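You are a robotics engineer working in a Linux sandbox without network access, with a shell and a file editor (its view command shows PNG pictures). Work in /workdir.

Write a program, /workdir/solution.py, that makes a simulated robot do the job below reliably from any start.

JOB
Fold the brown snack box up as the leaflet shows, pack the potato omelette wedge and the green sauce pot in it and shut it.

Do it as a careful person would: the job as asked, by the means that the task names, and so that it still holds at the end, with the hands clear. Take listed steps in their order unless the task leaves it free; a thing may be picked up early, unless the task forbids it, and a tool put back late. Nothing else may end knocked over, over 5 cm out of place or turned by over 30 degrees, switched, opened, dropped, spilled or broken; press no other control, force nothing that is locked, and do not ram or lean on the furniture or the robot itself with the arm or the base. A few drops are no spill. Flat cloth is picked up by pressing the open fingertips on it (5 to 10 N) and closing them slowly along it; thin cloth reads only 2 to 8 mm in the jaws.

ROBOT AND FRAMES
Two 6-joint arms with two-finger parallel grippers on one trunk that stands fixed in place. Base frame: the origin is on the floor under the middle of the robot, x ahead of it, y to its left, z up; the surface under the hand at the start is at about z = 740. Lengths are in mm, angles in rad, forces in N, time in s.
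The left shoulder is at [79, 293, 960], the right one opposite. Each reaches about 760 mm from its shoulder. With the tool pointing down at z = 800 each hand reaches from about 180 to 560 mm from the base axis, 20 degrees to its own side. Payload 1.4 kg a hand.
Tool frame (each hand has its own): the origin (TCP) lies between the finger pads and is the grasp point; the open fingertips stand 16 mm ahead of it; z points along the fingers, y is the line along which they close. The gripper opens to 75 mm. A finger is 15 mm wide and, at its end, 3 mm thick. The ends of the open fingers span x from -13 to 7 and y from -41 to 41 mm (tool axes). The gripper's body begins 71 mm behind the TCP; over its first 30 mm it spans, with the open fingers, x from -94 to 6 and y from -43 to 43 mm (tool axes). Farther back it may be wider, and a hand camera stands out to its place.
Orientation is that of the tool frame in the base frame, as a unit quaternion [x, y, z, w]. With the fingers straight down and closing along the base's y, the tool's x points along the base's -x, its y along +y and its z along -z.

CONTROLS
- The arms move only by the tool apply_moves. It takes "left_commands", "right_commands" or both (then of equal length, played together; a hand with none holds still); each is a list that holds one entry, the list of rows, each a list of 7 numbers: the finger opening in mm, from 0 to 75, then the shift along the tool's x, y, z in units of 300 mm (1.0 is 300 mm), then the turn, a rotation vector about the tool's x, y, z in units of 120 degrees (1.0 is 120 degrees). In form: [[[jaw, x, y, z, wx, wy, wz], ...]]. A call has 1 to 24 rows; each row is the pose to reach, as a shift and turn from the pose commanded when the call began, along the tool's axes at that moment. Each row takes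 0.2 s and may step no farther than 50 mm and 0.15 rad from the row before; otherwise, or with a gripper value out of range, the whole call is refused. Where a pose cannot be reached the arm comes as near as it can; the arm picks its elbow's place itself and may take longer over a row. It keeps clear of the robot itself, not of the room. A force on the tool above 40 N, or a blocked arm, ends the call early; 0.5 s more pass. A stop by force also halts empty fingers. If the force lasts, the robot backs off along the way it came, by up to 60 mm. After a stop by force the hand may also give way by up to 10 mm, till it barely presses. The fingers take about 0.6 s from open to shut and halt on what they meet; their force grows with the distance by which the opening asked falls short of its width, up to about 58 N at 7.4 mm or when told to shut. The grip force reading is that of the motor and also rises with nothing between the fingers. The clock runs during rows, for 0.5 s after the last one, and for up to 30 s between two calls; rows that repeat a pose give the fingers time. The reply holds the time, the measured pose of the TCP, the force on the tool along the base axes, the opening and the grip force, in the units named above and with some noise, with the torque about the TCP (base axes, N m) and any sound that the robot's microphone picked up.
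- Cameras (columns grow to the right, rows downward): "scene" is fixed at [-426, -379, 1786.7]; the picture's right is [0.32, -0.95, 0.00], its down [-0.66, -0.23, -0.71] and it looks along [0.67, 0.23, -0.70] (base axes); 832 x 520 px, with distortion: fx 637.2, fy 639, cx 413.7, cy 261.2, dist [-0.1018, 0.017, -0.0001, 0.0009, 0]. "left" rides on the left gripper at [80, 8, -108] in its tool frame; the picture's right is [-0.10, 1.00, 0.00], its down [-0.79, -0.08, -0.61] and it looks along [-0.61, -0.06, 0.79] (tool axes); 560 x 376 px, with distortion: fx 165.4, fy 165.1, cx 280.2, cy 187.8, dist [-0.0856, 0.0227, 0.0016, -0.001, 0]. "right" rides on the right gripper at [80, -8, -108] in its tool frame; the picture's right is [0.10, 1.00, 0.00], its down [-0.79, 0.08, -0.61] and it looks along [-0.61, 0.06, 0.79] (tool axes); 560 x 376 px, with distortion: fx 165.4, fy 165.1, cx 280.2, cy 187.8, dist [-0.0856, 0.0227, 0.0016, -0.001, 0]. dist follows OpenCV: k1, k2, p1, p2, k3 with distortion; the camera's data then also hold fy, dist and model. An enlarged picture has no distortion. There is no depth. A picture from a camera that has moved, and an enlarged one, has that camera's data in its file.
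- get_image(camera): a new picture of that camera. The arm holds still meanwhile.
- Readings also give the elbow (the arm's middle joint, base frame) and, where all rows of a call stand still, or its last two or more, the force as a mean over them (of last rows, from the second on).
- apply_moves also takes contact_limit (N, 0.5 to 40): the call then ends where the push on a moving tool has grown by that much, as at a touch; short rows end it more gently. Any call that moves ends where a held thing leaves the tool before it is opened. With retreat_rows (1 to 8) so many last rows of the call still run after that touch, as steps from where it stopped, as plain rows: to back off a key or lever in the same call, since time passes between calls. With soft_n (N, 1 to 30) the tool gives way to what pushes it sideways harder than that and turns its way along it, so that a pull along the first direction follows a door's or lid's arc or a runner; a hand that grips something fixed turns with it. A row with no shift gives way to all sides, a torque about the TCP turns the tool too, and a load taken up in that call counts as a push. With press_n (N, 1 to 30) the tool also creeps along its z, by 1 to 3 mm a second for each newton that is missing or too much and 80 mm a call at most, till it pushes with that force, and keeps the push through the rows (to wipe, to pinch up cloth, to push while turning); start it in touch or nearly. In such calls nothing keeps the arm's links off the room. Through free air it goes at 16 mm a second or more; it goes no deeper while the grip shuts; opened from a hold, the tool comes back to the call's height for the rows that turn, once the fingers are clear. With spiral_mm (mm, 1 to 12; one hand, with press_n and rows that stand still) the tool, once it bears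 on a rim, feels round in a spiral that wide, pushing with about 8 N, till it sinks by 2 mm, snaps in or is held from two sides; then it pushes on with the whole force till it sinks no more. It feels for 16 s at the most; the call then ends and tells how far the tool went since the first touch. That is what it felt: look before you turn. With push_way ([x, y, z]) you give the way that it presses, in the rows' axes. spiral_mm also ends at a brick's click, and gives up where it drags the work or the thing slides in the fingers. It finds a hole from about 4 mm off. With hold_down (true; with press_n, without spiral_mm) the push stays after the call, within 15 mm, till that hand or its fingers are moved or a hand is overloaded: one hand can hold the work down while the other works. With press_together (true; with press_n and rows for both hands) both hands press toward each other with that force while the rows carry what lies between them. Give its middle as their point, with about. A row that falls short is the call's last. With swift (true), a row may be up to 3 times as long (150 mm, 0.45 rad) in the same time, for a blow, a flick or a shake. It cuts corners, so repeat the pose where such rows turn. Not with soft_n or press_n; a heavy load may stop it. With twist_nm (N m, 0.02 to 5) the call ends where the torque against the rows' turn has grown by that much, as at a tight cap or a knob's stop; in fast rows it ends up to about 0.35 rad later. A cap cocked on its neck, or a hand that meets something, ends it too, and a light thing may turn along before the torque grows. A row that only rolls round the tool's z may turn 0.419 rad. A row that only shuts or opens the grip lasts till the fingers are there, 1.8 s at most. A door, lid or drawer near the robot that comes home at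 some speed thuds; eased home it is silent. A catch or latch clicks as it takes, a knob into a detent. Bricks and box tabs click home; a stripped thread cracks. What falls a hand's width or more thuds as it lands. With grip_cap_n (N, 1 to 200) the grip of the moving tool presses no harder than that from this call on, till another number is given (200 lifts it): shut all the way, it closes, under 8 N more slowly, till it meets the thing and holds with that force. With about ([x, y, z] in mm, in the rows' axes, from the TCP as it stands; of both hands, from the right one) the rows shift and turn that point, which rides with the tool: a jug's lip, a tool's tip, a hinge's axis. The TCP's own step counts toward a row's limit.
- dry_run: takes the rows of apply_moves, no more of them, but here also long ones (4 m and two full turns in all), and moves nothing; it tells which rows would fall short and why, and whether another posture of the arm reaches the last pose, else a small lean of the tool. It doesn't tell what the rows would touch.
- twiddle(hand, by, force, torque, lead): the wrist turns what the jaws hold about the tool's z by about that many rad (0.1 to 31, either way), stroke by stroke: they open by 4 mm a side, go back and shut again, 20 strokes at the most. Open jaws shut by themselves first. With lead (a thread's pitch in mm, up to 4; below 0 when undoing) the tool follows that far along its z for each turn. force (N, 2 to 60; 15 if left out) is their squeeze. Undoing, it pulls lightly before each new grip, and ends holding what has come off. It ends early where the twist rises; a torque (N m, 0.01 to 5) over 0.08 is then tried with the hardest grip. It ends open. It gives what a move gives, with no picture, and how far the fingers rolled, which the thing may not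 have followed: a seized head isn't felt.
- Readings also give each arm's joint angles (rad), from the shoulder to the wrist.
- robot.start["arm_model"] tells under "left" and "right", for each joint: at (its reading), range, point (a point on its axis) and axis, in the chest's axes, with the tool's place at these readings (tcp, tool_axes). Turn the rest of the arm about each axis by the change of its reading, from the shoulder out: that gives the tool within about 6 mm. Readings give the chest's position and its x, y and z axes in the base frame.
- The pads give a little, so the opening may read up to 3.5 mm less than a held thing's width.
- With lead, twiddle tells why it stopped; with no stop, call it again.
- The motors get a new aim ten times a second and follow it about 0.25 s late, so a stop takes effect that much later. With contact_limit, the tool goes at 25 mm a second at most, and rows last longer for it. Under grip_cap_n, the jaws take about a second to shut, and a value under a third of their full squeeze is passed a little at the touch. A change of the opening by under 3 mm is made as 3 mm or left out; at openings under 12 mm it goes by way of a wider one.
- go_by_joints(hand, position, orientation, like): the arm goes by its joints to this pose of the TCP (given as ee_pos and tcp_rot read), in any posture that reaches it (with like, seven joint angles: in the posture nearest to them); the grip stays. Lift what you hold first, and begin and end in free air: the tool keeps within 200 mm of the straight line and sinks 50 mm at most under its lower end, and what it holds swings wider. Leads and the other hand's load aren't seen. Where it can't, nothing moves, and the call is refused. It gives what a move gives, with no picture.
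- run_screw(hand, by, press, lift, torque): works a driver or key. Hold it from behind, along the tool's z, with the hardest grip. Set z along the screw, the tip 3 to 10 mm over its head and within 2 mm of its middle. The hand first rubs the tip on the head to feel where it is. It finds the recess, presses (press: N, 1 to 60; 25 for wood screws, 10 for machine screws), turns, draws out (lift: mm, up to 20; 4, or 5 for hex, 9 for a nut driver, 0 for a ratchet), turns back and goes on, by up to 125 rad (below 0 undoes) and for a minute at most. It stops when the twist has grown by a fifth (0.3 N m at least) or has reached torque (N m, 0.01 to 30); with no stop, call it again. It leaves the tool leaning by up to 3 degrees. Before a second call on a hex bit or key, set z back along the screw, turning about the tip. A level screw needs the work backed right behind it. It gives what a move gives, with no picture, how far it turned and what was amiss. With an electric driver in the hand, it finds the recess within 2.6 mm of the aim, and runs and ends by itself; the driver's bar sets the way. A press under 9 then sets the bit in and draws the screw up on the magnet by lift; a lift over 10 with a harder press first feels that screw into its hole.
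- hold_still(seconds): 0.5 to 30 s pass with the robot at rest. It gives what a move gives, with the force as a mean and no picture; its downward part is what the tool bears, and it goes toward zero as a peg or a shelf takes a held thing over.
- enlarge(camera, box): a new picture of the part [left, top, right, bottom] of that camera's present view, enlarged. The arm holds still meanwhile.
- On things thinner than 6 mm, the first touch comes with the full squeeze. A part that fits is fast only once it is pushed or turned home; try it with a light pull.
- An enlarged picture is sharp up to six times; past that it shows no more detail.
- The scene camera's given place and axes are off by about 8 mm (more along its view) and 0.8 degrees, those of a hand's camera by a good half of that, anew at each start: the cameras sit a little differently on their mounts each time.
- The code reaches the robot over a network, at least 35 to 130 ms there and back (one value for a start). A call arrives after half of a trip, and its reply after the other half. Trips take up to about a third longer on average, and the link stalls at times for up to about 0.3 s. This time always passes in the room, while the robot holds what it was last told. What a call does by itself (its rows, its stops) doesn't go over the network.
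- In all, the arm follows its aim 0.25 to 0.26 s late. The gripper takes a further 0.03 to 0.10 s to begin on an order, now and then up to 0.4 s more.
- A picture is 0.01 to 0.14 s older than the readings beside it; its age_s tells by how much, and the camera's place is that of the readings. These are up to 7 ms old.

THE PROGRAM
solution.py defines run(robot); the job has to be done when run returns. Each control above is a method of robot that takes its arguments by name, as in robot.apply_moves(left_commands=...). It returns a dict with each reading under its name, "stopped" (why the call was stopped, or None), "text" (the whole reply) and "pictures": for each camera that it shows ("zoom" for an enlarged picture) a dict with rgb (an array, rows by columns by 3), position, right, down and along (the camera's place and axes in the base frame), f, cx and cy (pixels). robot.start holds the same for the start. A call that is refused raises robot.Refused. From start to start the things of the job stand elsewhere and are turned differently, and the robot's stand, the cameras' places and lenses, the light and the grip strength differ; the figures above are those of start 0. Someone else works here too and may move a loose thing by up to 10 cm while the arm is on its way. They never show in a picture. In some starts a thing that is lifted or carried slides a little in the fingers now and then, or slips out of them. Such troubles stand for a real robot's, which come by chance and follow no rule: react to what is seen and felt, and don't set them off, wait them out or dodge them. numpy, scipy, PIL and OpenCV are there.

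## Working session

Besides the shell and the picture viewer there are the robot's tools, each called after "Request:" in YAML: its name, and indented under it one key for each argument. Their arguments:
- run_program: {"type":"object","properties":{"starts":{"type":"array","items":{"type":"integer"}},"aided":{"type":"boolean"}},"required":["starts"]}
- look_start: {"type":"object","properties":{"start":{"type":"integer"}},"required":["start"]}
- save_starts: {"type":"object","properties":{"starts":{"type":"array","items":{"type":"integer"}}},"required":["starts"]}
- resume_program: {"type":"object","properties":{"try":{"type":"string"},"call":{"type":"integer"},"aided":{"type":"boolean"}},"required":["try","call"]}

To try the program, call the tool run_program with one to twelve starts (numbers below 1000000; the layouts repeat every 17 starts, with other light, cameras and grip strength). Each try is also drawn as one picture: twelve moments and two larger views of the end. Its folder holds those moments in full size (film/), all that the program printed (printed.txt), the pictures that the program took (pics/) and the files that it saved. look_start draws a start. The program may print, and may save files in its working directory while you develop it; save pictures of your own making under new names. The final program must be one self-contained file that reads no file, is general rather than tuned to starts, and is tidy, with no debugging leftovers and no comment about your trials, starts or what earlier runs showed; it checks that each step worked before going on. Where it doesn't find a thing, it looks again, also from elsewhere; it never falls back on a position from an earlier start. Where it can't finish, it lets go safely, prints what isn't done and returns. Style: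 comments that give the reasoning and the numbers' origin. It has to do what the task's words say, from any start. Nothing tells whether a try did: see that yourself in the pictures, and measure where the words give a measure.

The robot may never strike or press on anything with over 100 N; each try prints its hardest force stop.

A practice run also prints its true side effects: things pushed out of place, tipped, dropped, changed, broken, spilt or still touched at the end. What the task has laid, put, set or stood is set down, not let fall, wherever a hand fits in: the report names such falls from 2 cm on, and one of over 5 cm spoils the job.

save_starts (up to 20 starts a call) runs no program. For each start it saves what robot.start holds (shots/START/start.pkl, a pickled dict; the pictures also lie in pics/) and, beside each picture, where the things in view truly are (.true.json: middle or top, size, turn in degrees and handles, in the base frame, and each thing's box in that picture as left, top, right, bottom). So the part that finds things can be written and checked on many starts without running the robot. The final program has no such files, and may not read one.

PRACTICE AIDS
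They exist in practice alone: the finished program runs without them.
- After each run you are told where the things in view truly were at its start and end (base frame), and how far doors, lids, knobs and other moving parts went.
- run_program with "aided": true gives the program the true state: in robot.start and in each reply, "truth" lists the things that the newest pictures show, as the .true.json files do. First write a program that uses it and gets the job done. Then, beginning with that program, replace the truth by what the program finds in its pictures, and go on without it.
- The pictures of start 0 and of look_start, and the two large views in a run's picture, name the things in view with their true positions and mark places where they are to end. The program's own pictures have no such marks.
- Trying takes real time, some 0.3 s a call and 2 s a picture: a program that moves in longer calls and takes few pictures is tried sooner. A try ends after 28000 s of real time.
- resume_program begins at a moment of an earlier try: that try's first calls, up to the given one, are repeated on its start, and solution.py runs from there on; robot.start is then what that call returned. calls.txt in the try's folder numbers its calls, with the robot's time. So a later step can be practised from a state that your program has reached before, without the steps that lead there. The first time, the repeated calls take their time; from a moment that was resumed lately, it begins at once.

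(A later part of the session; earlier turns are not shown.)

```bash
cd /workdir/src; cat a_geo.py b_arm.py
```

```text
"""Fold the flat snack box, pack the omelette wedge and the sauce pot, and shut the lid.

The box is a chain of rigid panels. One filter fits that model to the hand cameras' pictures and so
follows the box's place, every crease's angle and the arms' own errors. Each step is chosen from the
angles last seen, so a step that did not work is done again. Lengths are in mm, forces in N, crease
angles in degrees. Poses are 4 x 4 matrices; a hand's pose is that of the middle of its fingertips.
"""
import collections
import copy
import math

import cv2
import numpy as np

HANDS = ('left', 'right')
TABLE = 740.0
UP = np.array([0, 0, 1.0])
rad = math.radians


class Setback(Exception):
    """A step cannot go on as planned; the hands withdraw and the job is looked at afresh."""


class Stuck(Exception):
    """The job cannot be finished."""


# ------------------------------------------------------------------ geometry

def sind(angle):
    return math.sin(rad(angle))


def cosd(angle):
    return math.cos(rad(angle))


def norm(v):
    return np.linalg.norm(v, axis=-1)


def unit(v):
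    v = np.asarray(v, float)
    return v / (norm(v)[..., None] + 1e-12)


def rot(vector):
    return cv2.Rodrigues(np.array(vector, float))[0]


def turn(x=0, y=0, z=0):
    """The rotation whose vector is given in degrees."""
    return rot(np.radians([x, y, z]))


def rot_vector(R):
    w = np.array([R[2, 1] - R[1, 2], R[0, 2] - R[2, 0], R[1, 0] - R[0, 1]]) / 2
    sine, cosine = norm(w), (np.trace(R) - 1) / 2
    if sine < 1e-4 and cosine < 0:
        return cv2.Rodrigues(R)[0][:, 0]
    return w * (math.atan2(sine, cosine) / sine if sine > 1e-9 else 1)


def nearest_rotation(columns):
    U, _, V = np.linalg.svd(np.array(columns, float).T)
    return U @ V


def axes(z, x):
    z = unit(z)
    x = unit(x - z * np.dot(x, z))
    return np.c_[x, np.cross(z, x), z]


def pose(place, R=np.eye(3)):
    """One pose, or an array of them where places or rotations are stacked."""
    place = np.asarray(place, float)
    T = np.zeros(np.broadcast_shapes(place.shape[:-1], R.shape[:-2]) + (4, 4))
    T[..., :3, :3], T[..., :3, 3], T[..., 3, 3] = R, place, 1
    return T


def on_table(x, y, yaw=0):
    return pose([x, y, TABLE], turn(z=yaw))


def flat(T):
    """The reverse of on_table."""
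    return np.array([T[0, 3], T[1, 3], math.degrees(math.atan2(T[1, 0], T[0, 0]))])


def inv(T):
    return pose(-T[:3, :3].T @ T[:3, 3], T[:3, :3].T)


def apply(T, points):
    return np.asarray(points, float) @ np.swapaxes(T[..., :3, :3], -1, -2) + (
        T[:3, 3] if T.ndim == 2 else T[..., None, :3, 3])


def shift(T, by):
    T = T.copy()
    T[..., :3, 3] += by
    return T


def about(point, vector):
    R = rot(vector)
    return pose(point - R @ np.asarray(point, float), R)


def between(A, B, part):
    R = A[:3, :3] @ rot(rot_vector(A[:3, :3].T @ B[:3, :3]) * part)
    return pose(A[:3, 3] + (B[:3, 3] - A[:3, 3]) * part, R)


def distance(A, B):
    """The shift (mm) and the turn (rad) between two poses."""
    return norm(A[:3, 3] - B[:3, 3]), norm(rot_vector(A[:3, :3].T @ B[:3, :3]))


# ------------------------------------------------------------------ the box and the things
# Box frame: origin under the middle of the floor, y toward the front wall, z up.
# The outlines are the die-cut's, measured on the flat blank.

CARD = 1.6


def mirrored(*half):
    return list(half) + [(-x, y) for x, y in half[::-1]]


def sided(sign, *corners):
    return [(sign * x, y) for x, y in corners][::sign]


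# name: (parent, a point on the crease, direction away from the crease, outline anticlockwise)
WALL = (81, -59.6), (142.6, -59.6), (142.6, 59.6), (81, 59.6)
EAR = (82.5, 59.6), (141.2, 59.6), (141.2, 99.5), (131.5, 118.8), (82.5, 118.8)
PANELS = {
    'floor': (None, None, None, mirrored((81, -62), (81, 62))),
    'wall+': ('floor', (81, 0), (1, 0), sided(1, *WALL)),
    'wall-': ('floor', (-81, 0), (-1, 0), sided(-1, *WALL)),
    'ear+': ('wall+', (0, 59.6), (0, 1), sided(1, *EAR)),
    'ear-': ('wall-', (0, 59.6), (0, 1), sided(-1, *EAR)),
    'front': ('floor', (0, 62), (0, 1), mirrored((82, 62), (82, 124))),
    'top': ('front', (0, 124), (0, 1), mirrored((78.7, 124), (78.7, 129))),
    'inner': ('top', (0, 129), (0, 1), mirrored((78.5, 129), (75.5, 188.2))),
    'back': ('floor', (0, -62), (0, -1), mirrored((80.6, -124), (80.6, -62))),
    'lid': ('back', (0, -124), (0, -1), mirrored((77.2, -241), (77.2, -124))),
    'flap': ('lid', (0, -241), (0, -1), mirrored((61.4, -294.6), (73.1, -241))),
}
NAMES = list(PANELS)
CREASES = NAMES[1:]
OUTLINES = {name: np.array(panel[3], float) for name, panel in PANELS.items()}

# Footprints in each thing's own frame. The pot is 54 across its lid; the wedge is a sector of
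# radius 75 and 38 degrees whose origin is its centre of weight, 47 from the point.
HEIGHT = {'pot': 25, 'wedge': 24}
FOOTPRINT = {
    'pot': np.array([(27 * cosd(a), 27 * sind(a), 0) for a in range(0, 360, 20)]),
    'wedge': np.array([(-47, 0, 0)] + [(75 * cosd(a) - 47, 75 * sind(a), 0) for a in (-19, -9, 0, 9, 19)]),
}


def panel_frames(angles):
    """For each panel, the pose that takes it from the flat blank to its folded place."""
    frames = {'floor': np.eye(4)}
    for name in CREASES:
        parent, point, (dx, dy), _ = PANELS[name]
        frames[name] = frames[parent] @ about([*point, CARD / 2], np.array([dy, -dx, 0]) * rad(angles.get(name, 0)))
    return frames


def panel_corners(angles):
    frames = panel_frames(angles)
    return [apply(frames[name], np.c_[xy, np.full(len(xy), CARD / 2)]) for name, xy in OUTLINES.items()]


def panel_distance(name, frame, points):
    local = apply(inv(frame), points)
    beside = np.maximum(np.maximum(OUTLINES[name].min(0) - local[..., :2], local[..., :2] - OUTLINES[name].max(0)), 0)
    return np.sqrt((beside ** 2).sum(-1) + (local[..., 2] - CARD / 2) ** 2) - CARD / 2


def crease_frame(name):
    """A frame on the middle of a crease of the flat blank, x across the panel; and the panel's width."""
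    _, point, across, _ = PANELS[name]
    middle = OUTLINES[name].mean(0)
    origin = middle + np.dot(point - middle, across) * np.array(across)
    return pose([*origin, 0], axes(UP, [*across, 0])), ((OUTLINES[name] - origin) @ across).max()


# ------------------------------------------------------------------ the arms

JOINTS = [0, 1, 3, 4, 5, 6]  # the third of the seven readings is a joint that this arm lacks
TIP = pose([0, 0, 16])  # the fingertips from the TCP
CAMERA = pose([80, 0, -124])  # the hand camera from the fingertips
# The joints' servos: stiffness (N m per rad) and the lead that overcomes their friction (rad).
STIFFNESS = np.array([80, 80, 80, 10, 10, 10])
FRICTION = np.array([5, 11, 11, 7, 4, 5]) / 1000
# What the motor readings miss, as the hand cameras show it: bending (rad per N m), and play that
# is taken up against the last motion and by the arm's weight (rad).
BENDING = np.array([0, .52, .42, 6, 1.1, 0]) / 1000
PLAY = np.array([2.6, .74, .15, .43, 1, 1]) / 1000
SAG = np.array([0, 2.2, 0, 2.8, 3.8, 0]) / 1000
LINK_KG = np.array([1.47, .98, .47, .35, .6])
# The spread of the errors that are new at each start: joint zeros, the camera's mount (shift, turn)
# and the arm's foot (shift, tilt).
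ERROR_SPREAD = np.array([.01, .01, .01, .03, .03, .05] + [4] * 3 + [.005] * 3 + [8, 4, 2.5, .004, .004, 1e-4])


class Arm:
    """Kinematics of one arm, its estimated errors, and what it was last told."""

    def __init__(self, name, start):
        model, chest = start['arm_model'][name], np.array([0, 0, 960])
        self.name, self.side = name, 1 if name == 'left' else -1
        self.q0 = np.array(model['at'])[JOINTS]
        self.points = np.array(model['point'])[JOINTS] + chest
        self.axes = unit(np.array(model['axis'])[JOINTS])
        self.low, self.high = np.array(model['range'])[JOINTS].T
        self.tips0 = pose(model['tcp'] + chest, nearest_rotation(model['tool_axes'])) @ TIP
        self.errors = np.zeros(len(ERROR_SPREAD))
        self.view = self.card = None  # its camera's last picture, and the card's colour in that camera
        self.way = np.zeros(6)  # which way each joint last turned, -1 to 1
        self.read(start)
        self.jaw = self.opening
        self.restart()

    def read(self, reply):
        x, y, z, w = unit(reply[self.name + '_tcp_rot'])
        vector = unit([x, y, z]) * 2 * math.atan2(norm([x, y, z]), w)
        self.reading = pose(reply[self.name + '_ee_pos'], rot(vector)) @ TIP
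        self.q = np.array(reply[self.name + '_joint angles'])[JOINTS]
        self.opening = reply[self.name + '_opening']

    def restart(self):
        """Go on from where the arm is."""
        self.command, self.q_aim, self.aim = self.reading, self.q.copy(), self.tips()
        self.push, self.anchored = np.zeros(3), False

    def nominal(self, q):
        """The fingertips' pose and the joints' points and axes, as the robot reckons them."""
        R, t, points, axes_now = np.eye(3), np.zeros(3), np.empty((6, 3)), np.empty((6, 3))
        for i in range(6):
            points[i], axes_now[i] = R @ self.points[i] + t, R @ self.axes[i]
            R = R @ rot(self.axes[i] * (q[i] - self.q0[i]))
            t = points[i] - R @ self.points[i]
        return pose(t, R) @ self.tips0, points, axes_now

    def slack(self, q, way):
        """How far the links have turned beyond the motors."""
        T, P, A = self.nominal(q)
        centres = np.array([*(P[1:4] + P[2:5]) / 2, P[5], apply(T, [-35, 0, -106])])
        load = np.zeros(6)
        for i in range(1, 6):
            lever = LINK_KG[i - 1:] @ (centres[i - 1:] - P[i])
            load[i] = .00981 * (lever[0] * A[i, 1] - lever[1] * A[i, 0])
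        return BENDING * load + SAG * np.tanh(load / .15) - PLAY * way

    def foot(self, errors):
        # The stand gives under the arm: on average 2 mm down and 0.015 rad of tilt.
        return pose(errors[12:15] - 2 * UP) @ about(self.points[0], errors[15:] + [0, -.015, 0])

    def real(self, q, errors=None, slack=None):
        """As nominal, but where things truly are."""
        errors = self.errors if errors is None else errors
        T, P, A = self.nominal(q + errors[:6] + (self.slack(q, self.way) if slack is None else slack))
        T[:3, 3] -= 1.65 * (unit(P[2] - P[1]) + unit(P[3] - P[2]))  # both long links are that much short
        foot = self.foot(errors)
        return foot @ T, apply(foot, P), A @ foot[:3, :3].T

    def tips(self):
        """Where the fingertips are now."""
        return self.real(self.q)[0] @ inv(self.nominal(self.q)[0]) @ self.reading

    def joints_near(self, T, q):
        """Damped Newton steps from q to the joints for the true pose T; and the miss (1 rad as 200 mm)."""
        for _ in range(20):
            now, P, A = self.real(q)
            miss = np.r_[T[:3, 3] - now[:3, 3], 200 * rot_vector(T[:3, :3] @ now[:3, :3].T)]
            if norm(miss) < .05:
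                break
            J = np.c_[np.cross(A, now[:3, 3] - P), 200 * A].T
            step = np.linalg.solve(J.T @ J + 25 * np.eye(6), J.T @ miss)
            q = np.clip(q + step * min(1, .5 / (abs(step).max() + 1e-9)), self.low, self.high)
        return q, norm(miss)

    def command_for(self, q, push):
        """The pose to ask for so that the soft joints come to q and the fingertips push as given."""
        T, P, A = self.nominal(q)
        torque = np.cross(A, T[:3, 3] - P) @ push / 1000
        return self.nominal(q + self.way * FRICTION + torque / STIFFNESS)[0]

    def posture(self, T):
        """In closed form, for any array of poses: the joints, the reach to spare (mm), and points on the links.

        The lengths are those of the robot's arm model: upper arm, forearm and the wrist's offsets.
        """
        foot, shoulder, upper, fore = self.foot(self.errors), np.array([*self.points[0][:2], 960]), 262.3, 250.6
        T = inv(foot) @ T
        x, z = T[..., :3, 0], T[..., :3, 2]
        wrist = T[..., :3, 3] - 44 * x - 182.3 * z
        out = unit((wrist - shoulder) * [1, 1, 0])
        pitch = np.arctan2((z * out).sum(-1), z[..., 2]) % (2 * np.pi)
        swing = np.arcsin(np.clip((z * np.cross(UP, out)).sum(-1), -1, 1))
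        link = np.cos(pitch)[..., None] * out - np.sin(pitch)[..., None] * UP
        roll = np.arctan2((x * np.cross(z, link)).sum(-1), (x * link).sum(-1))
        far = ((wrist - shoulder) * out).sum(-1) - 20 - 74 * np.sin(pitch)
        high = wrist[..., 2] - shoulder[2] - 74 * np.cos(pitch)
        span = np.hypot(far, high)
        bend = np.arccos(np.clip((span ** 2 - upper ** 2 - fore ** 2) / (2 * upper * fore), -1, 1))
        lift = np.arctan2(far, high) - np.arctan2(fore * np.sin(bend), upper + fore * np.cos(bend))
        q = np.stack([-self.side * np.arctan2(out[..., 1], out[..., 0]), lift, bend + .24, pitch - lift - bend - .24,
                      np.pi / 2 + self.side * swing, -self.side * roll], -1) - self.errors[:6]
        spare = np.minimum(upper + fore - 6 - span, (np.minimum(q - self.low, self.high - q).min(-1) - .05) * 200)
        root = shoulder + 20 * out
        elbow = root + upper * (out * np.sin(lift)[..., None] + UP * np.cos(lift)[..., None])
        end = root + out * far[..., None] + UP * high[..., None]
        links = [wrist + 55 * link, wrist + 80 * link, end, end + 30 * link]
        links += [elbow + (end - elbow) * t for t in (0, .2, .4, .6, .8)]
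        return q, spare, apply(foot, np.stack(links, -2))


class Rig:
    """Moves the arms along true poses."""

    def __init__(self, robot):
        self.robot, self.heard = robot, ''
        self.arms = [Arm(name, robot.start) for name in HANDS]

    def other(self, arm):
        return self.arms[arm is self.arms[0]]

    def take(self, reply):
        self.heard += ' '.join(line for line in reply['text'].split('\n') if 'heard' in line)
        for arm in self.arms:
            arm.read(reply)

    def wait(self, seconds):
        self.take(self.robot.hold_still(seconds=seconds))

    def anchor(self, arm):
        """Rows count from the commanded pose, which is not reported; go_by_joints sets it to a known one."""
        T = arm.command @ inv(TIP)
        vector = rot_vector(T[:3, :3])
        quaternion = [*(unit(vector) * math.sin(norm(vector) / 2)).tolist(), math.cos(norm(vector) / 2)]
        try:
            self.take(self.robot.go_by_joints(hand=arm.name, position=T[:3, 3].tolist(), orientation=quaternion,
                                              like=np.insert(arm.q, 2, 0).tolist()))
        except self.robot.Refused:
            return
        arm.anchored = True

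    def go(self, arm, path, **options):
        self.go_together({arm: path}, **options)

    def go_together(self, paths, step=20, twist=.1, hold=1, **options):
        """Follow paths of equal length. A waypoint is a pose, or (pose, jaw) or (pose, jaw, push).

        A row takes 0.2 s, so step (mm) and twist (rad) set the speed; hold repeats the last row.
        """
        rows = {arm: [] for arm in paths}
        for waypoints in zip(*paths.values()):
            waypoints = [w if isinstance(w, tuple) else (w,) for w in waypoints]
            longest = np.max([distance(arm.aim, w[0]) for arm, w in zip(paths, waypoints)], 0)
            count = max(1, math.ceil((longest / [step, twist]).max() - .01))
            for arm, w in zip(paths, waypoints):
                jaw = w[1] if len(w) > 1 else arm.jaw
                push = w[2] if len(w) > 2 else np.zeros(3)
                for part in np.arange(1, count + 1) / count:
                    q, miss = arm.joints_near(between(arm.aim, w[0], part), arm.q_aim)
                    if miss > 25:
                        self.abort(paths, f'the {arm.name} hand cannot reach its way')
                    arm.way, arm.q_aim = np.clip(arm.way + (q - arm.q_aim) / .002, -1, 1), q
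                    command = arm.command_for(q, arm.push + (push - arm.push) * part)
                    rows[arm].append((command, arm.jaw + (jaw - arm.jaw) * part))
                arm.aim, arm.jaw, arm.push = w[0], jaw, push
        self.play(rows, hold, options)

    def play(self, rows, hold, options):
        """Cut the rows to the robot's limits (50 mm and 0.15 rad a row, 24 rows a call) and send them."""
        short, last = {arm: [] for arm in rows}, {arm: arm.command for arm in rows}
        for row in zip(*rows.values()):
            longest = np.max([distance(last[arm] @ inv(TIP), T @ inv(TIP)) for arm, (T, _) in zip(rows, row)], 0)
            count = max(1, math.ceil((longest / [46, .14]).max()))
            for arm, (T, jaw) in zip(rows, row):
                short[arm] += [(between(last[arm], T, (i + 1) / count), jaw) for i in range(count)]
                last[arm] = T
        for own in short.values():
            own += own[-1:] * hold
        size = math.ceil(len(own) / math.ceil(len(own) / 24))
        for first in range(0, len(own), size):
            commands = {}
            for arm in rows:
                moves = [(TIP @ inv(arm.command) @ T @ inv(TIP), jaw) for T, jaw in short[arm][first:first + size]]
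                commands[arm.name + '_commands'] = [[
                    np.r_[np.clip(jaw, 0, 75), D[:3, 3] / 300, rot_vector(D[:3, :3]) / rad(120)].tolist()
                    for D, jaw in moves]]
                arm.command = short[arm][first:first + size][-1][0]
            reply = self.robot.apply_moves(**commands, **options)
            self.take(reply)
            if reply['stopped'] or 'out of reach' in reply['text']:
                self.abort(rows, f"a move fell short ({reply['stopped'] or 'out of reach'})")

    def abort(self, arms, why):
        for arm in arms:
            arm.restart()
        raise Setback(why)
```

```bash
cd /workdir/src; cat c_room.py e_strokes.py
```

```text
# ------------------------------------------------------------------ keeping clear

def fine_hand():
    """The gripper as spheres: x, y, z, radius, and the share of the opening that moves each along y."""
    spheres = []
    # A finger tapers: for each depth behind its tip, its thickness, its far side in x and a count.
    for z, thick, side, count in ((-2, 2.4, -6, 3), (-8, 3.2, -11, 3), (-15, 4.2, -18, 3), (-23, 5.6, -25, 4),
                                  (-32, 7.5, -33, 4), (-43, 11.5, -43, 4), (-56, 17, -58, 4), (-74, 23, -92, 5)):
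        spheres += [(x, s * thick / 2, z, thick / 2, s / 2) for s in (1, -1)
                    for x in np.linspace(side + thick / 2, 6 - thick / 2, count)]
    spheres += [(x, y, -97, 14, 0) for x in (-82, -44, -6) for y in (-32, 0, 32)]  # rail
    spheres += [(-44, 0, z, 31, 0) for z in (-125, -155, -190)]  # motor
    spheres += [(x, 0, -138, 7, 0) for x in (5, 25, 45, 65)] + [(90, 0, -136, 26, 0)]  # camera on its stalk
    return np.array(spheres)


FINE = fine_hand()
FINGERS = FINE[:, 4] != 0
COARSE = np.array([(x, s * y, z, r, s / 2) for s in (1, -1)
                   for x, y, z, r in ((0, 1, -4, 7), (-6, 2, -20, 13), (-15, 4, -38, 21), (-26, 8, -58, 30))]
                  + [(x, y, -88, 25, 0) for x in (-72, -16) for y in (-22, 22)]
                  + [(-44, 0, z, 33, 0) for z in (-125, -155, -190)] + [(45, 0, -138, 15, 0), (90, 0, -136, 26, 0)])
ARM_RADII = np.r_[COARSE[:, 3], 32, 32, [36] * 7]
# The robot refuses to bring its two gripper motors within 145 mm or its wrists within 150 mm.
SHY_RADII = np.r_[COARSE[:12, 3], 62, 62, 62, COARSE[15:, 3], 48, 48, 68, 40, [36] * 5].astype('f4')


def hand_points(model, T, jaw):
    jaw = np.broadcast_to(jaw, T.shape[:-2])
    return apply(T, model[:, :3] + np.multiply.outer(jaw, model[:, 4])[..., None] * [0, 1, 0])


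def arm_points(arm, T, jaw):
    return np.concatenate([hand_points(COARSE, T, jaw), arm.posture(T)[2]], -2)


def between_arms(X, Y):
    """The room between two arms, given as arm_points."""
    X, Y = X.astype('f4'), Y.astype('f4')
    squares = (X * X).sum(-1)[..., :, None] + (Y * Y).sum(-1)[..., None, :] - 2 * X @ np.swapaxes(Y, -1, -2)
    return (np.sqrt(np.maximum(squares, 0)) - SHY_RADII[:, None] - SHY_RADII).min((-1, -2)) - 12


def solid_distance(excess):
    """Distance from a solid, given how far points lie beyond each of its square faces."""
    return norm(np.maximum(excess, 0)) + np.minimum(excess.max(-1), 0)


def beam_distance(points):
    """The beam that carries the arms reaches out to x = 166, between z = 793 and 859."""
    return solid_distance(abs(points - [0, 0, 826]) - [166, 465, 33])


def footprint_distance(name, place, points):
    corners = apply(place, FOOTPRINT[name])[:, :2]
    outward = unit((np.roll(corners, -1, 0) - corners)[:, ::-1] * [1, -1])
    return (points[..., :2] @ outward.T - (corners * outward).sum(1)).max(-1)


def box_room(T, jaw, angles, touch=()):
    """The room between hand poses in the box frame and the table or the panels that stand up.

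    The fingers may meet the panels named in touch, and their ends may meet whatever lies flat.
    """
    X, radii = hand_points(FINE, T, jaw), FINE[:, 3]
    room = (X[..., 2] - radii)[..., FINE[:, 2] < -20].min(-1) + 2
    for name, frame in panel_frames(angles).items():
        if frame[2, 2] < .97 or abs(frame[2, 3]) > 30:
            use = ~FINGERS if name in touch else slice(None)
            room = np.minimum(room, (panel_distance(name, frame, X[..., use, :]) - radii[use]).min(-1) - 1)
    return room


def merit(room):
    """Room is welcome up to 15 mm, and a lack of it weighs heavily."""
    return np.minimum(room, 15) + .02 * np.minimum(room, 60) + 4 * np.minimum(room, 0)


def apart_merit(gap):
    return .5 * np.minimum(gap, 25) + 4 * np.minimum(gap, 0)


Plan = collections.namedtuple('Plan', 'merit room arm paths tag')


class Strokes:
    """Alternative paths for one hand in the box frame, given step by step with the creases' angles at each."""

    def __init__(self, steps, jaw, states, touch=(), cost=0, tags=None):
        T = np.stack(steps, 1)
        jaw, cost = np.broadcast_to(jaw, T.shape[1]), np.broadcast_to(cost, len(T))
        keep, room = np.arange(len(T)), np.full(len(T), 99.0)
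        for step, angles in enumerate(states):
            room = np.minimum(room, box_room(T[keep, step], jaw[step], angles, touch))
            good = room >= min(-6, room.max())
            keep, room = keep[good], room[good]
        # Some strokes are tight by their nature; the roomiest of them then counts as having enough.
        room = np.maximum(room, room * 10 / np.clip(room.max(), 1, 10))
        self.T, self.jaw, self.room, self.cost = T[keep], jaw, room, cost[keep]
        self.tags = [None if tags is None else tags[i] for i in keep]


class Planner(Rig):
    """Knows where things stand, and finds ways and strokes that keep clear of them."""

    def __init__(self, robot):
        super().__init__(robot)
        self.box = None
        self.angles = dict.fromkeys(CREASES, 0.0)
        self.things = {}  # name: pose of its underside
        self.leaflet = None  # pose of the middle of its lower edge, y toward its back
        self.edge = None  # the table's near edge: inward normal and offset

    def leaflet_distance(self, points):
        """The leaflet is an A3 sheet that leans at 63 degrees on a prop 193 deep."""
        if self.leaflet is None:
            return np.full(points.shape[:-1], 999.0)
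        x, y, z = np.moveaxis(apply(inv(self.leaflet), points), -1, 0)
        profile = np.maximum(np.maximum(.452 * z - .892 * y, .976 * (y - 193) + .217 * z), z - 265)
        return solid_distance(np.stack([profile, abs(x) - 210], -1))

    def inside_edge(self, points):
        return points[..., :2] @ self.edge[0] - self.edge[1]

    def room(self, arm, T, jaw, ignore=()):
        """For each pose, the room left by the robot itself, the leaflet and the loose things."""
        X = arm_points(arm, T, jaw)
        room = (np.minimum(beam_distance(X), self.leaflet_distance(X) - 4) - ARM_RADII).min(-1) - 6
        # The robot refuses to bring fingers, gripper and wrist nearer to its trunk than this.
        P = apply(T, [[0, 0, -16], [-44, 0, -90], [-44, 0, -182]])
        room = np.minimum(room, (P[..., 0] - [206, 246, 240] + np.maximum(P[..., 2] - 950, 0)).min(-1))
        for name, place in self.things.items():
            near = (norm(T[..., :3, 3] - place[:3, 3]) < 220) & (T[..., 2, 3] < TABLE + 80)
            if name not in ignore and near.any():
                P = hand_points(FINE, T[near], np.broadcast_to(jaw, near.shape)[near])
                beyond = np.stack([footprint_distance(name, place, P), P[..., 2] - place[2, 3] - HEIGHT[name]], -1)
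                room[near] = np.minimum(room[near], (solid_distance(beyond) - FINE[:, 3]).min(-1) - 3)
        return room

    def rate(self, arm, strokes, box, ignore=(), count=250):
        """The best choices among strokes for the box at that pose: their indices, room and merit."""
        T = box @ strokes.T
        q, spare, _ = arm.posture(T)
        flips = abs(np.diff(q, axis=1)).max((1, 2), initial=0) > 2.5
        room = np.where(flips, -99, np.minimum(strokes.room, spare.min(1)))
        order = np.argsort(strokes.cost - merit(room))[:3 * count]
        T, room = T[order], room[order]
        room = np.minimum(room, self.room(arm, T, strokes.jaw, ignore).min(1))
        # Fingertips that come down to the table's height need the table under them.
        tips = hand_points(COARSE[[0, 4]], T, strokes.jaw)
        room = np.minimum(room, np.where(tips[..., 2] < TABLE + 16, self.inside_edge(tips) - 8, 99).min((1, 2)))
        score = merit(room) - strokes.cost[order]
        best = np.argsort(-score)[:count]
        return order[best], room[best], score[best]

    def plan(self, arm, box, lead, *others, ignore=(), effort=4):
        """Choose from lead for this arm and from each (strokes, steps of lead meanwhile) for the other arm."""
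        index, room, score = self.rate(arm, lead, box, ignore, 10 * effort)
        X, chosen, mate = arm_points(arm, box @ lead.T[index], lead.jaw), [], self.other(arm)
        for strokes, meanwhile in others:
            if room.max() < -25:
                return Plan(-999, room.max(), arm, None, None)
            own, own_room, own_score = self.rate(mate, strokes, box, ignore, 120 * effort // strokes.T.shape[1])
            Y = arm_points(mate, box @ strokes.T[own, 1:], strokes.jaw[1:])
            gap = np.array([between_arms(x[meanwhile, None, None], Y).min((0, 2)) for x in X])
            total = own_score + apart_merit(gap)
            pick = total.argmax(1)
            score = score + total.max(1)
            room = np.minimum(room, np.minimum(own_room[pick], gap[np.arange(len(pick)), pick]))
            chosen.append(strokes.T[own[pick]])
        best = score.argmax()
        return Plan(score[best], room[best], arm, [lead.T[index[best]]] + [T[best] for T in chosen], lead.tags[index[best]])

    def choose(self, arm, strokes):
        """The best of the strokes for one arm while the other stays where it is."""
        index, room, score = self.rate(arm, strokes, self.box)
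        gap = self.from_other(arm, self.box @ strokes.T[index], strokes.jaw).min(1)
        best = np.argmax(score + apart_merit(gap))
        if min(room[best], gap[best]) < -8:
            raise Setback(f'the {arm.name} hand has no room')
        return strokes.T[index[best]]

    def from_other(self, arm, T, jaw):
        mate = self.other(arm)
        return between_arms(arm_points(arm, T, jaw), arm_points(mate, mate.aim, mate.jaw))

    def free_room(self, arm, T, jaw):
        """For each pose, the room left by everything, with nothing to be touched."""
        room = np.minimum(self.room(arm, T, jaw), self.from_other(arm, T, jaw))
        if self.box is not None:
            room = np.minimum(room, box_room(inv(self.box) @ T, jaw, self.angles))
        return room

    def raised(self, arm, inward=0, lift=-.1, elbow=1.55, wrist=1.45):
        """A pose given by its joints that has the fingertips above the leaflet's top (z = 1005)."""
        return arm.real(np.array([inward, lift, elbow, wrist, np.pi / 2, 0]), slack=0)[0]

    def go_home(self, arm):
        if distance(arm.aim, self.raised(arm))[0] > 15:
            self.travel(arm, self.raised(arm))

    def way(self, arm, goal, jaw):
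        """A way by the joints to the goal, straight if that is clear, else over and around; and its room."""
        def over(T, z, back=0):
            return shift(T, [*(arm.points[0] - T[:3, 3])[:2] * back, max(z - T[2, 3], 0)])

        home, best = self.raised(arm), None
        detours = [[]] + [[over(arm.aim, *v), over(goal, *v)] for v in ((860,), (930,), (900, .18), (980, .18), (1030,))]
        detours += [[home]] + [[over(arm.aim, *v), home, over(goal, *v)] for v in ((900,), (950, .18), (1030,))]
        for detour in detours:
            corners = np.clip(arm.posture(np.array([arm.aim, *detour, goal]))[0], arm.low + .03, arm.high - .03)
            corners[:, 2] = np.maximum(corners[:, 2], .5)  # keeps the elbow off its straight, singular pose
            path = []
            for q0, q1 in zip(corners, corners[1:]):
                count = math.ceil(abs((q1 - q0) * [1.6, 1.6, 1.2, 1, 1, 1]).max() / .12 + 1e-6)
                path += [arm.real(q0 + (q1 - q0) * (i + 1) / count, slack=0)[0] for i in range(count)]
            path = np.array(path[:-1] + [goal])
            dip = min(arm.aim[2, 3], goal[2, 3]) - path[:, 2, 3].min()
            room = min(self.free_room(arm, path, max(jaw, arm.jaw)).min(), 25 - dip)
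            if best is None or room > best[1] + 3:
                best = path, room
            if room > 12:
                break
        return best

    def travel(self, arm, goal, jaw=None, pace=1):
        jaw = arm.jaw if jaw is None else jaw
        path, room = self.way(arm, goal, jaw)
        if room < min(-6, self.free_room(arm, arm.aim[None], arm.jaw)[0]):
            raise Setback(f'the {arm.name} hand has no clear way')
        if not arm.anchored:
            self.anchor(arm)
        self.go(arm, [(T, jaw) for T in path], step=60 * pace, twist=.2 * pace)

    def withdraw(self, arm, length=80):
        """Leave the box by the straight way that keeps clearest of it."""
        ways = unit([UP, -arm.aim[:3, 2], UP - arm.aim[:3, 2]]
                    + [[cosd(a), sind(a), rise] for a in range(0, 360, 30) for rise in (.3, 1, 2.5)])
        T = pose(arm.aim[:3, 3] + length * ways[:, None] * np.linspace(.15, 1, 6)[:, None], arm.aim[:3, :3])
        room = np.minimum(self.free_room(arm, T, arm.jaw), arm.posture(T)[1])
        self.go(arm, [T[np.argmax(merit(room).sum(1) + 6 * ways[:, 2]), -1]], hold=0)

# ------------------------------------------------------------------ strokes, all in the box frame

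FRONT_WALL = 'front', 'top', 'inner', 'ear+', 'ear-'  # the layers of the finished front wall
X_WAY, Y_WAY = np.eye(3)[:2]


def pointing(roll):
    """Fingers straight down, with the camera's side toward that bearing."""
    return axes(-UP, [cosd(roll), sind(roll), 0])


def level(rolls, leans):
    """Orientations that lean only about the closing direction, so that both fingertips stay at one height."""
    return np.array([pointing(roll) @ turn(y=lean) for roll in rolls for lean in {*leans, *np.negative(leans)}])


def leaning(*leans):
    return np.array([turn(lean * sind(way), -lean * cosd(way)) @ pointing(roll) for lean in leans
                     for way in range(0, 360 if lean else 1, 30) for roll in range(0, 360, 30)])


# Leaning by more than about 46 degrees puts the gripper's body on the table.
ANY = leaning(0, 12, 24, 36, 46)
LEVEL = level(range(0, 360, 15), (0, 15, 28, 40))


def lean(T):
    return np.degrees(np.arccos(np.clip(-T[..., 2, 2], -1, 1)))


def lowest(R):
    """How far the shut fingertips' lowest corner lies under their middle."""
    return 5.5 * abs(R[..., 2, 0]) + 1.5 * abs(R[..., 2, 1])


def above(point, R, floor):
    """Poses at a point, raised where needed so that the fingertips stay above that height."""
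    T = pose(point, R)
    T[..., 2, 3] = np.maximum(T[..., 2, 3], floor + lowest(R))
    return T


def finger_edges(T, jaw):
    """Points on the long edges of both fingers, 31 on each, 2 mm apart from the tip back."""
    z = np.arange(0, 62, 2.0)
    thick, far, near = np.interp(z, [0, 30, 72], [2, 7, 23]), -np.interp(z, [0, 45, 62], [5, 45, 65]), 6 + 0 * z
    return apply(T, np.concatenate([np.c_[x, side * (jaw / 2 + y), -z] for side in (1, -1)
                                    for x, y in ((near, thick), (far, .6 * thick), (near, 0 * z), (far, 0 * z))]))


def to_touch(T, jaw, name, angles, way):
    """Slide poses along a way till the fingers just touch the panel's outside; and how far up the finger."""
    frame = panel_frames(angles)[name]
    X, local = apply(inv(frame), finger_edges(T, jaw)), way @ frame[:3, :3]
    slide = -X[..., 2] / local[2]
    spot = X[..., :2] + slide[..., None] * local[:2]
    slide[~((spot > OUTLINES[name].min(0) - 1) & (spot < OUTLINES[name].max(0) + 1)).all(-1)] = -99
    far = slide.max(-1)
    return shift(T, np.where(far > -99, far, 0)[..., None] * way), slide.argmax(-1) % 31 * 2.0


def holds(spots, states, jaw=50, R=LEVEL):
    """Open fingertips come down on a flat panel and pin it to the table."""
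    T = np.concatenate([above([x, y, 0], R, CARD) for x, y in spots])
    return Strokes([shift(T, 75 * UP)] + [T] * (len(states) - 1), jaw, states, cost=.1 * lean(T))


def slides(angles):
    """Upright fingers meet the card with their pads, which grip it better than the table does; leaning ones slip."""
    spots = [(x, y) for x in (0, -25, 25) for y in (0, -30, 30, -95, -150, -190, 95, 140)]
    return holds(spots, [angles] * 2, 60, level(range(0, 360, 15), [0]))


def pinches(name, angles, tilt):
    """One open finger beside the panel's edge and one behind its crease; then the hand tips up about the latter."""
    crease, width = crease_frame(name)
    options = [(y, roll, top) for y in (0, -25, 25) for roll in (90, -90) for top in (43, 37, 31, 25)]
    paths = []
    for y, roll, top in options:
        T = pose([width + 3.5 - 37.5, y, CARD / 2], turn(y=tilt) @ pointing(roll))
        paths.append([shift(T, 75 * UP), T] + [about([width - 66, y, 0], [0, -rad(k), 0]) @ T for k in (top / 2, top)])
    return Strokes(np.swapaxes(crease @ np.array(paths), 0, 1), 75, [angles] * 4, (name,),
                   [abs(y) / 25 + (43 - top) / 3 for y, _, top in options])


def fold_pose(name, angles, along, R):
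    """Shut fingertips behind a panel, a little under its free edge; and the way out of the panel there."""
    crease, width = crease_frame(name)
    crease, angle = panel_frames(angles)[PANELS[name][0]] @ crease, angles[name]
    radial, bite = np.array([cosd(angle), 0, sind(angle)]), np.interp(angle, [15, 55, 90], [8, 10, 15])
    point = apply(crease, [0, along, CARD / 2] + width * radial - bite * (UP if angle < 80 else radial))
    out = crease[:3, :3] @ ([1, 0, 0] if angle < 115 else [sind(angle), 0, -cosd(angle)])
    return to_touch(above(point, R, 2), 0, name, angles, out)[0], out


def folds(name, angles, along, peak):
    """The fingertips slide under a lifted panel's edge and push it over; their flank must not overhang that edge."""
    out = crease_frame(name)[0][:3, 0]
    X = finger_edges(above([0, 0, -99], ANY, 0), 0)
    overhang = np.subtract(*(np.where(X[..., 2] < z, -X @ out, -99).max(1) for z in (16, 4)))
    R, overhang = ANY[overhang < 2.6], overhang[overhang < 2.6]
    states = [{**angles, name: k} for k in np.maximum([0, 0, 50, 90, 125, peak], angles[name])]
    T = [fold_pose(name, state, along, R)[0] for state in states]
    return Strokes([shift(T[0], 60 * UP + 15 * out)] + T[1:], 0, states, (name,), .05 * lean(R) + 2 * overhang)


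def ear_pose(name, angles, R):
    """Shut fingertips behind an ear, low down: higher up they would lean over it and jam it."""
    frame = panel_frames(angles)[name]
    out = unit(-frame[:3, 2] * [1, 1, 0])
    return *to_touch(pose(apply(frame, [105 if name == 'ear+' else -105, 101.6, 0]), R), 0, name, angles, out), out


def ear_pushes(name, angles, peak):
    states = [{**angles, name: k} for k in np.maximum([-99, -99, 30, 70, 110, peak], angles[name])]
    T, up_finger, out = zip(*(ear_pose(name, state, ANY) for state in states))
    return Strokes([shift(T[0], 60 * UP + 12 * out[0]), *T[1:]], 0, states, (name,),
                   .05 * lean(ANY) + .1 * np.mean(up_finger, 0))


def wall_grips(name, angles):
    """The fingers come down astride a side wall, to the table, and hold it 2 degrees short of upright."""
    side = 1 if name == 'wall+' else -1
    R = turn(y=2 * side) @ level((90, -90), (0, 15, 28, 40))
    T = np.concatenate([above([81 * side, y, 0], R, CARD) for y in (-42, -25)])
    return Strokes([shift(T, 75 * UP), T], 36, [angles] * 2, (name,), .1 * lean(T))


def front_path(angles, x, roll, sideways):
    """The rear fingertip leads the inner wall up, over the ears and down, while the other comes before the front wall.

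    Gives (pose, jaw, way out of the inner wall, angles) for each step. The hand ends leaning sideways by that much.
    """
    front, bend = min(angles['front'], 80), angles['top'] + angles['inner']
    upright = min(max(bend + 10, 40), 150)
    steps = [(f, np.interp(f, [front, 84], [bend, upright])) for f in np.linspace(front, 84, 15)]
    steps += [(np.interp(b, [55, 90, 135, 170], [84, 76, 76, 82]), b) for b in np.linspace(upright, 167, 15)[1:]]
    path = []
    for f, b in steps:
        state = {**angles, 'front': f, 'top': min(b / 4, 20), 'inner': b - min(b / 4, 20)}
        state.update({ear: max(angles[ear], f) for ear in ('ear+', 'ear-')})
        frame, total = panel_frames(state)['inner'], f + b
        point, out = apply(frame, [x, 129 + np.interp(total, [20, 100], [48, 42]), 0]), -frame[:3, 2]
        R = turn(x=-np.interp(total, [60, 120, 170], [48, 40, 0])) @ pointing(roll)
        R = R @ turn(y=sideways * np.interp(total, [60, 170], [0, 1]))
        if total < 180:
            jaw = np.interp(point[2], [45, 95], [0, 52]) if b <= upright else 52
        else:
            jaw = apply(frame, [0, 129, 0])[1] + 11 - point[1]
        jaw *= jaw >= 12  # the gripper makes smaller openings by way of a wide one
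        if total < 50:
            out = unit([0, 1, -total / 50])
            point[2] = max(point[2] - np.interp(total, [20, 50], [10, 0]), 3 + lowest(R))
        T = pose(point + R[:, 1] * np.sign(R[1, 1]) * jaw / 2, R)
        path.append((to_touch(T, jaw, 'inner', state, out)[0] if total < 180 else shift(T, lowest(R) * UP), jaw, out, state))
    return path


def front_strokes(angles, x):
    """The last step is the grip on the front wall, beside which the other hand needs room."""
    options = [(x, roll, sideways) for roll in (0, 180) for sideways in (0, 12, -12, 23, -23, 33, -33)]
    paths = [front_path(angles, *option)[::4] for option in options]
    T = [np.array([path[k][0] for path in paths]) for k in range(len(paths[0]))]
    _, jaws, _, states = zip(*paths[0])
    grip = T[-1].copy()
    grip[:, 1, 3] = 59.5
    return Strokes([shift(T[0], [0, 25, 60]), *T, grip], [0, *jaws, 6], [angles, *states, states[-1]], FRONT_WALL,
                   [abs(sideways) / 8 for *_, sideways in options], options)


def ridge_presses(angles, x):
    """The flat end of the shut fingers on the front wall's ridge, sloping so that it cannot slip off outward."""
    tilts = [(inward, sideways, roll) for inward in (10, 20, 30) for sideways in range(-30, 31, 10) for roll in (90, -90)]
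    T = pose([x, 58, 67], np.array([turn(x=a) @ turn(y=b) @ pointing(roll) for a, b, roll in tilts]))
    state = {**angles, 'front': 90, 'top': 54, 'inner': 126}
    return Strokes([shift(T, 40 * UP), T], 0, [state] * 2, FRONT_WALL + ('wall+', 'wall-'),
                   [abs(a - 20) / 3 + abs(b) / 10 for a, b, _ in tilts])


def front_grips(angles):
    T = np.concatenate([pose([x, 59.5, 30], level((0, 180), (0, 20, 33, 45))) for x in (-35, -10, 15, 35)])
    return Strokes([shift(T, 60 * UP), T], 30, [angles] * 2, FRONT_WALL, .1 * lean(T))


def flap_lifts(angles):
    """The standing flap is the handle by which the lid comes off the table."""
    leans = [0, 15, -15, 30, -30] * 2
    grips = pose([0, -271, CARD / 2], np.array([axes(Y_WAY, X_WAY * (1 if k < 5 else -1)) @ turn(y=a) for k, a in enumerate(leans)]))
    states = [{**angles, 'back': max(b, angles['back']), 'lid': b / 2 or angles['lid'], 'flap': angles['flap'] - .7 * b}
              for b in (0, 0, 6, 12, 18)]
    T = [panel_frames(state)['flap'] @ grips for state in states]
    return Strokes([shift(T[0], 60 * UP)] + T[1:], 30, states, ('flap', 'lid'), np.abs(leans) / 10)


def lid_pose(angles, R, along):
    """Shut fingertips on the lid's outside, that far from its crease; while it is low, under its far end."""
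    frame = panel_frames(angles)['lid']
    point, out = apply(frame, [0, -124 - along, 0]), -frame[:3, 2]
    if angles['back'] + angles['lid'] < 60:
        point, out = apply(frame, [0, -241, 0]) - 18 * UP, -Y_WAY
    return *to_touch(above(point, R, 3), 0, 'lid', angles, out), out


def lid_raises(angles):
    """Pushed from behind, the back wall's crease yields before the lid's and stops at 91 degrees."""
    stages = [(0, 0, 85)] * 2 + [(16, 8, 85), (30, 13, 85), (48, 15, 85), (70, 12, 64), (95, 10, 40)]
    states = [{**angles, 'back': back, 'lid': lid} if back > angles['back'] else angles for back, lid, _ in stages]
    T, up_finger, _ = zip(*(lid_pose(state, ANY, stage[2]) for state, stage in zip(states, stages)))
    return Strokes([shift(T[0], [0, -45, 20]), *T[1:]], 0, states, ('flap', 'lid'), .2 * np.mean(up_finger, 0) + .03 * lean(ANY))


def flap_hooks(angles):
    """The fingers come down before the flap's edge and draw it back, so that it does not hang over the opening."""
    R = ANY[lean(ANY) < 30]
    X = finger_edges(pose([0, 0, 0], R), 0)
    flank = -np.where(abs(X[..., 2] - 25) < 4, X[..., 1], 99).min(1)
    states = [{**angles, 'back': min(k, angles['back'])} for k in (99, 99, 99, 78, 68, 66 - angles['lid'] / 2)]
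    T = [pose(apply(panel_frames(state)['flap'], [0, -294.6, CARD / 2]) - 25 * UP + np.outer(flank, Y_WAY), R) for state in states]
    return Strokes([shift(T[0], [0, 12, 45]), shift(T[1], [0, 12, 0]), *T[2:]], 0, states, ('flap',), .2 * flank + .03 * lean(R))


# While the lid goes down: its angle, where it is pushed, and the flap's angle that clears the front wall.
SHUTTING = (28, 80, 0), (46, 65, 0), (53, 65, 108), (60, 65, 116), (67, 65, 114), (74, 65, 110), (90, 65, 0)


def lid_closes(angles):
    states = [angles] * 2 + [{**angles, 'back': 91, 'lid': max(lid, angles['lid'])} for lid, _, _ in [(angles['lid'] + 3, 0, 0), *SHUTTING]]
    T, up_finger, out = zip(*(lid_pose(state, ANY, along) for state, along in zip(states, [100, 100, 95] + [s[1] for s in SHUTTING])))
    return Strokes([shift(T[0], 25 * out[0] + 20 * UP), *T[1:]], 0, states, ('lid', 'flap', 'back'),
                   .4 * np.mean(up_finger, 0) + .03 * lean(ANY))


def flap_tucks(angles):
    """The fingertips first stand before the front wall as a stop for the box, then push the flap in behind that wall."""
    states = [{**angles, 'back': 91, 'lid': lid, 'flap': flap or angles['flap']} for lid, _, flap in SHUTTING[1:-1]]
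    T = []
    for state in states:
        frame = panel_frames(state)['flap']
        T.append(to_touch(above(apply(frame, [0, -280.6, 0]), ANY, 68), 0, 'flap', state, -frame[:3, 2])[0])
    stop = pose([0, 66, 50], ANY)
    return Strokes([shift(stop, [0, 15, 40]), stop, *T], 0, [angles] * 2 + states, ('flap',) + FRONT_WALL,
                   .1 * abs(lean(ANY) - 36) + 10 * (ANY[:, 1, 2] + 1))


def grasps(name):
    """Hand poses in a thing's frame: the fingertips 4 mm above its underside, across the wedge's straight sides."""
    rolls, height = (range(0, 360, 15), 22) if name == 'pot' else ((0, 15, -15, 180, 195, 165), 13)
    R = level(rolls, (0, 15, 28, 36, 44, 50))
    return pose(height * UP - R[:, :, 2] * ((height - 4 - lowest(R)) / R[:, 2, 2])[:, None], R)


def rakes(top, way, angles):
    """Shut fingertips on a thing's top draw it along; with the camera to one side they can lean and reach farthest."""
    T = above(top, leaning(36, 46, 54, 61), top[2])
    return Strokes([shift(T, 50 * UP), T, shift(T, way), shift(T, way + 50 * UP)], 0, [angles] * 4, cost=.05 * lean(T))
```

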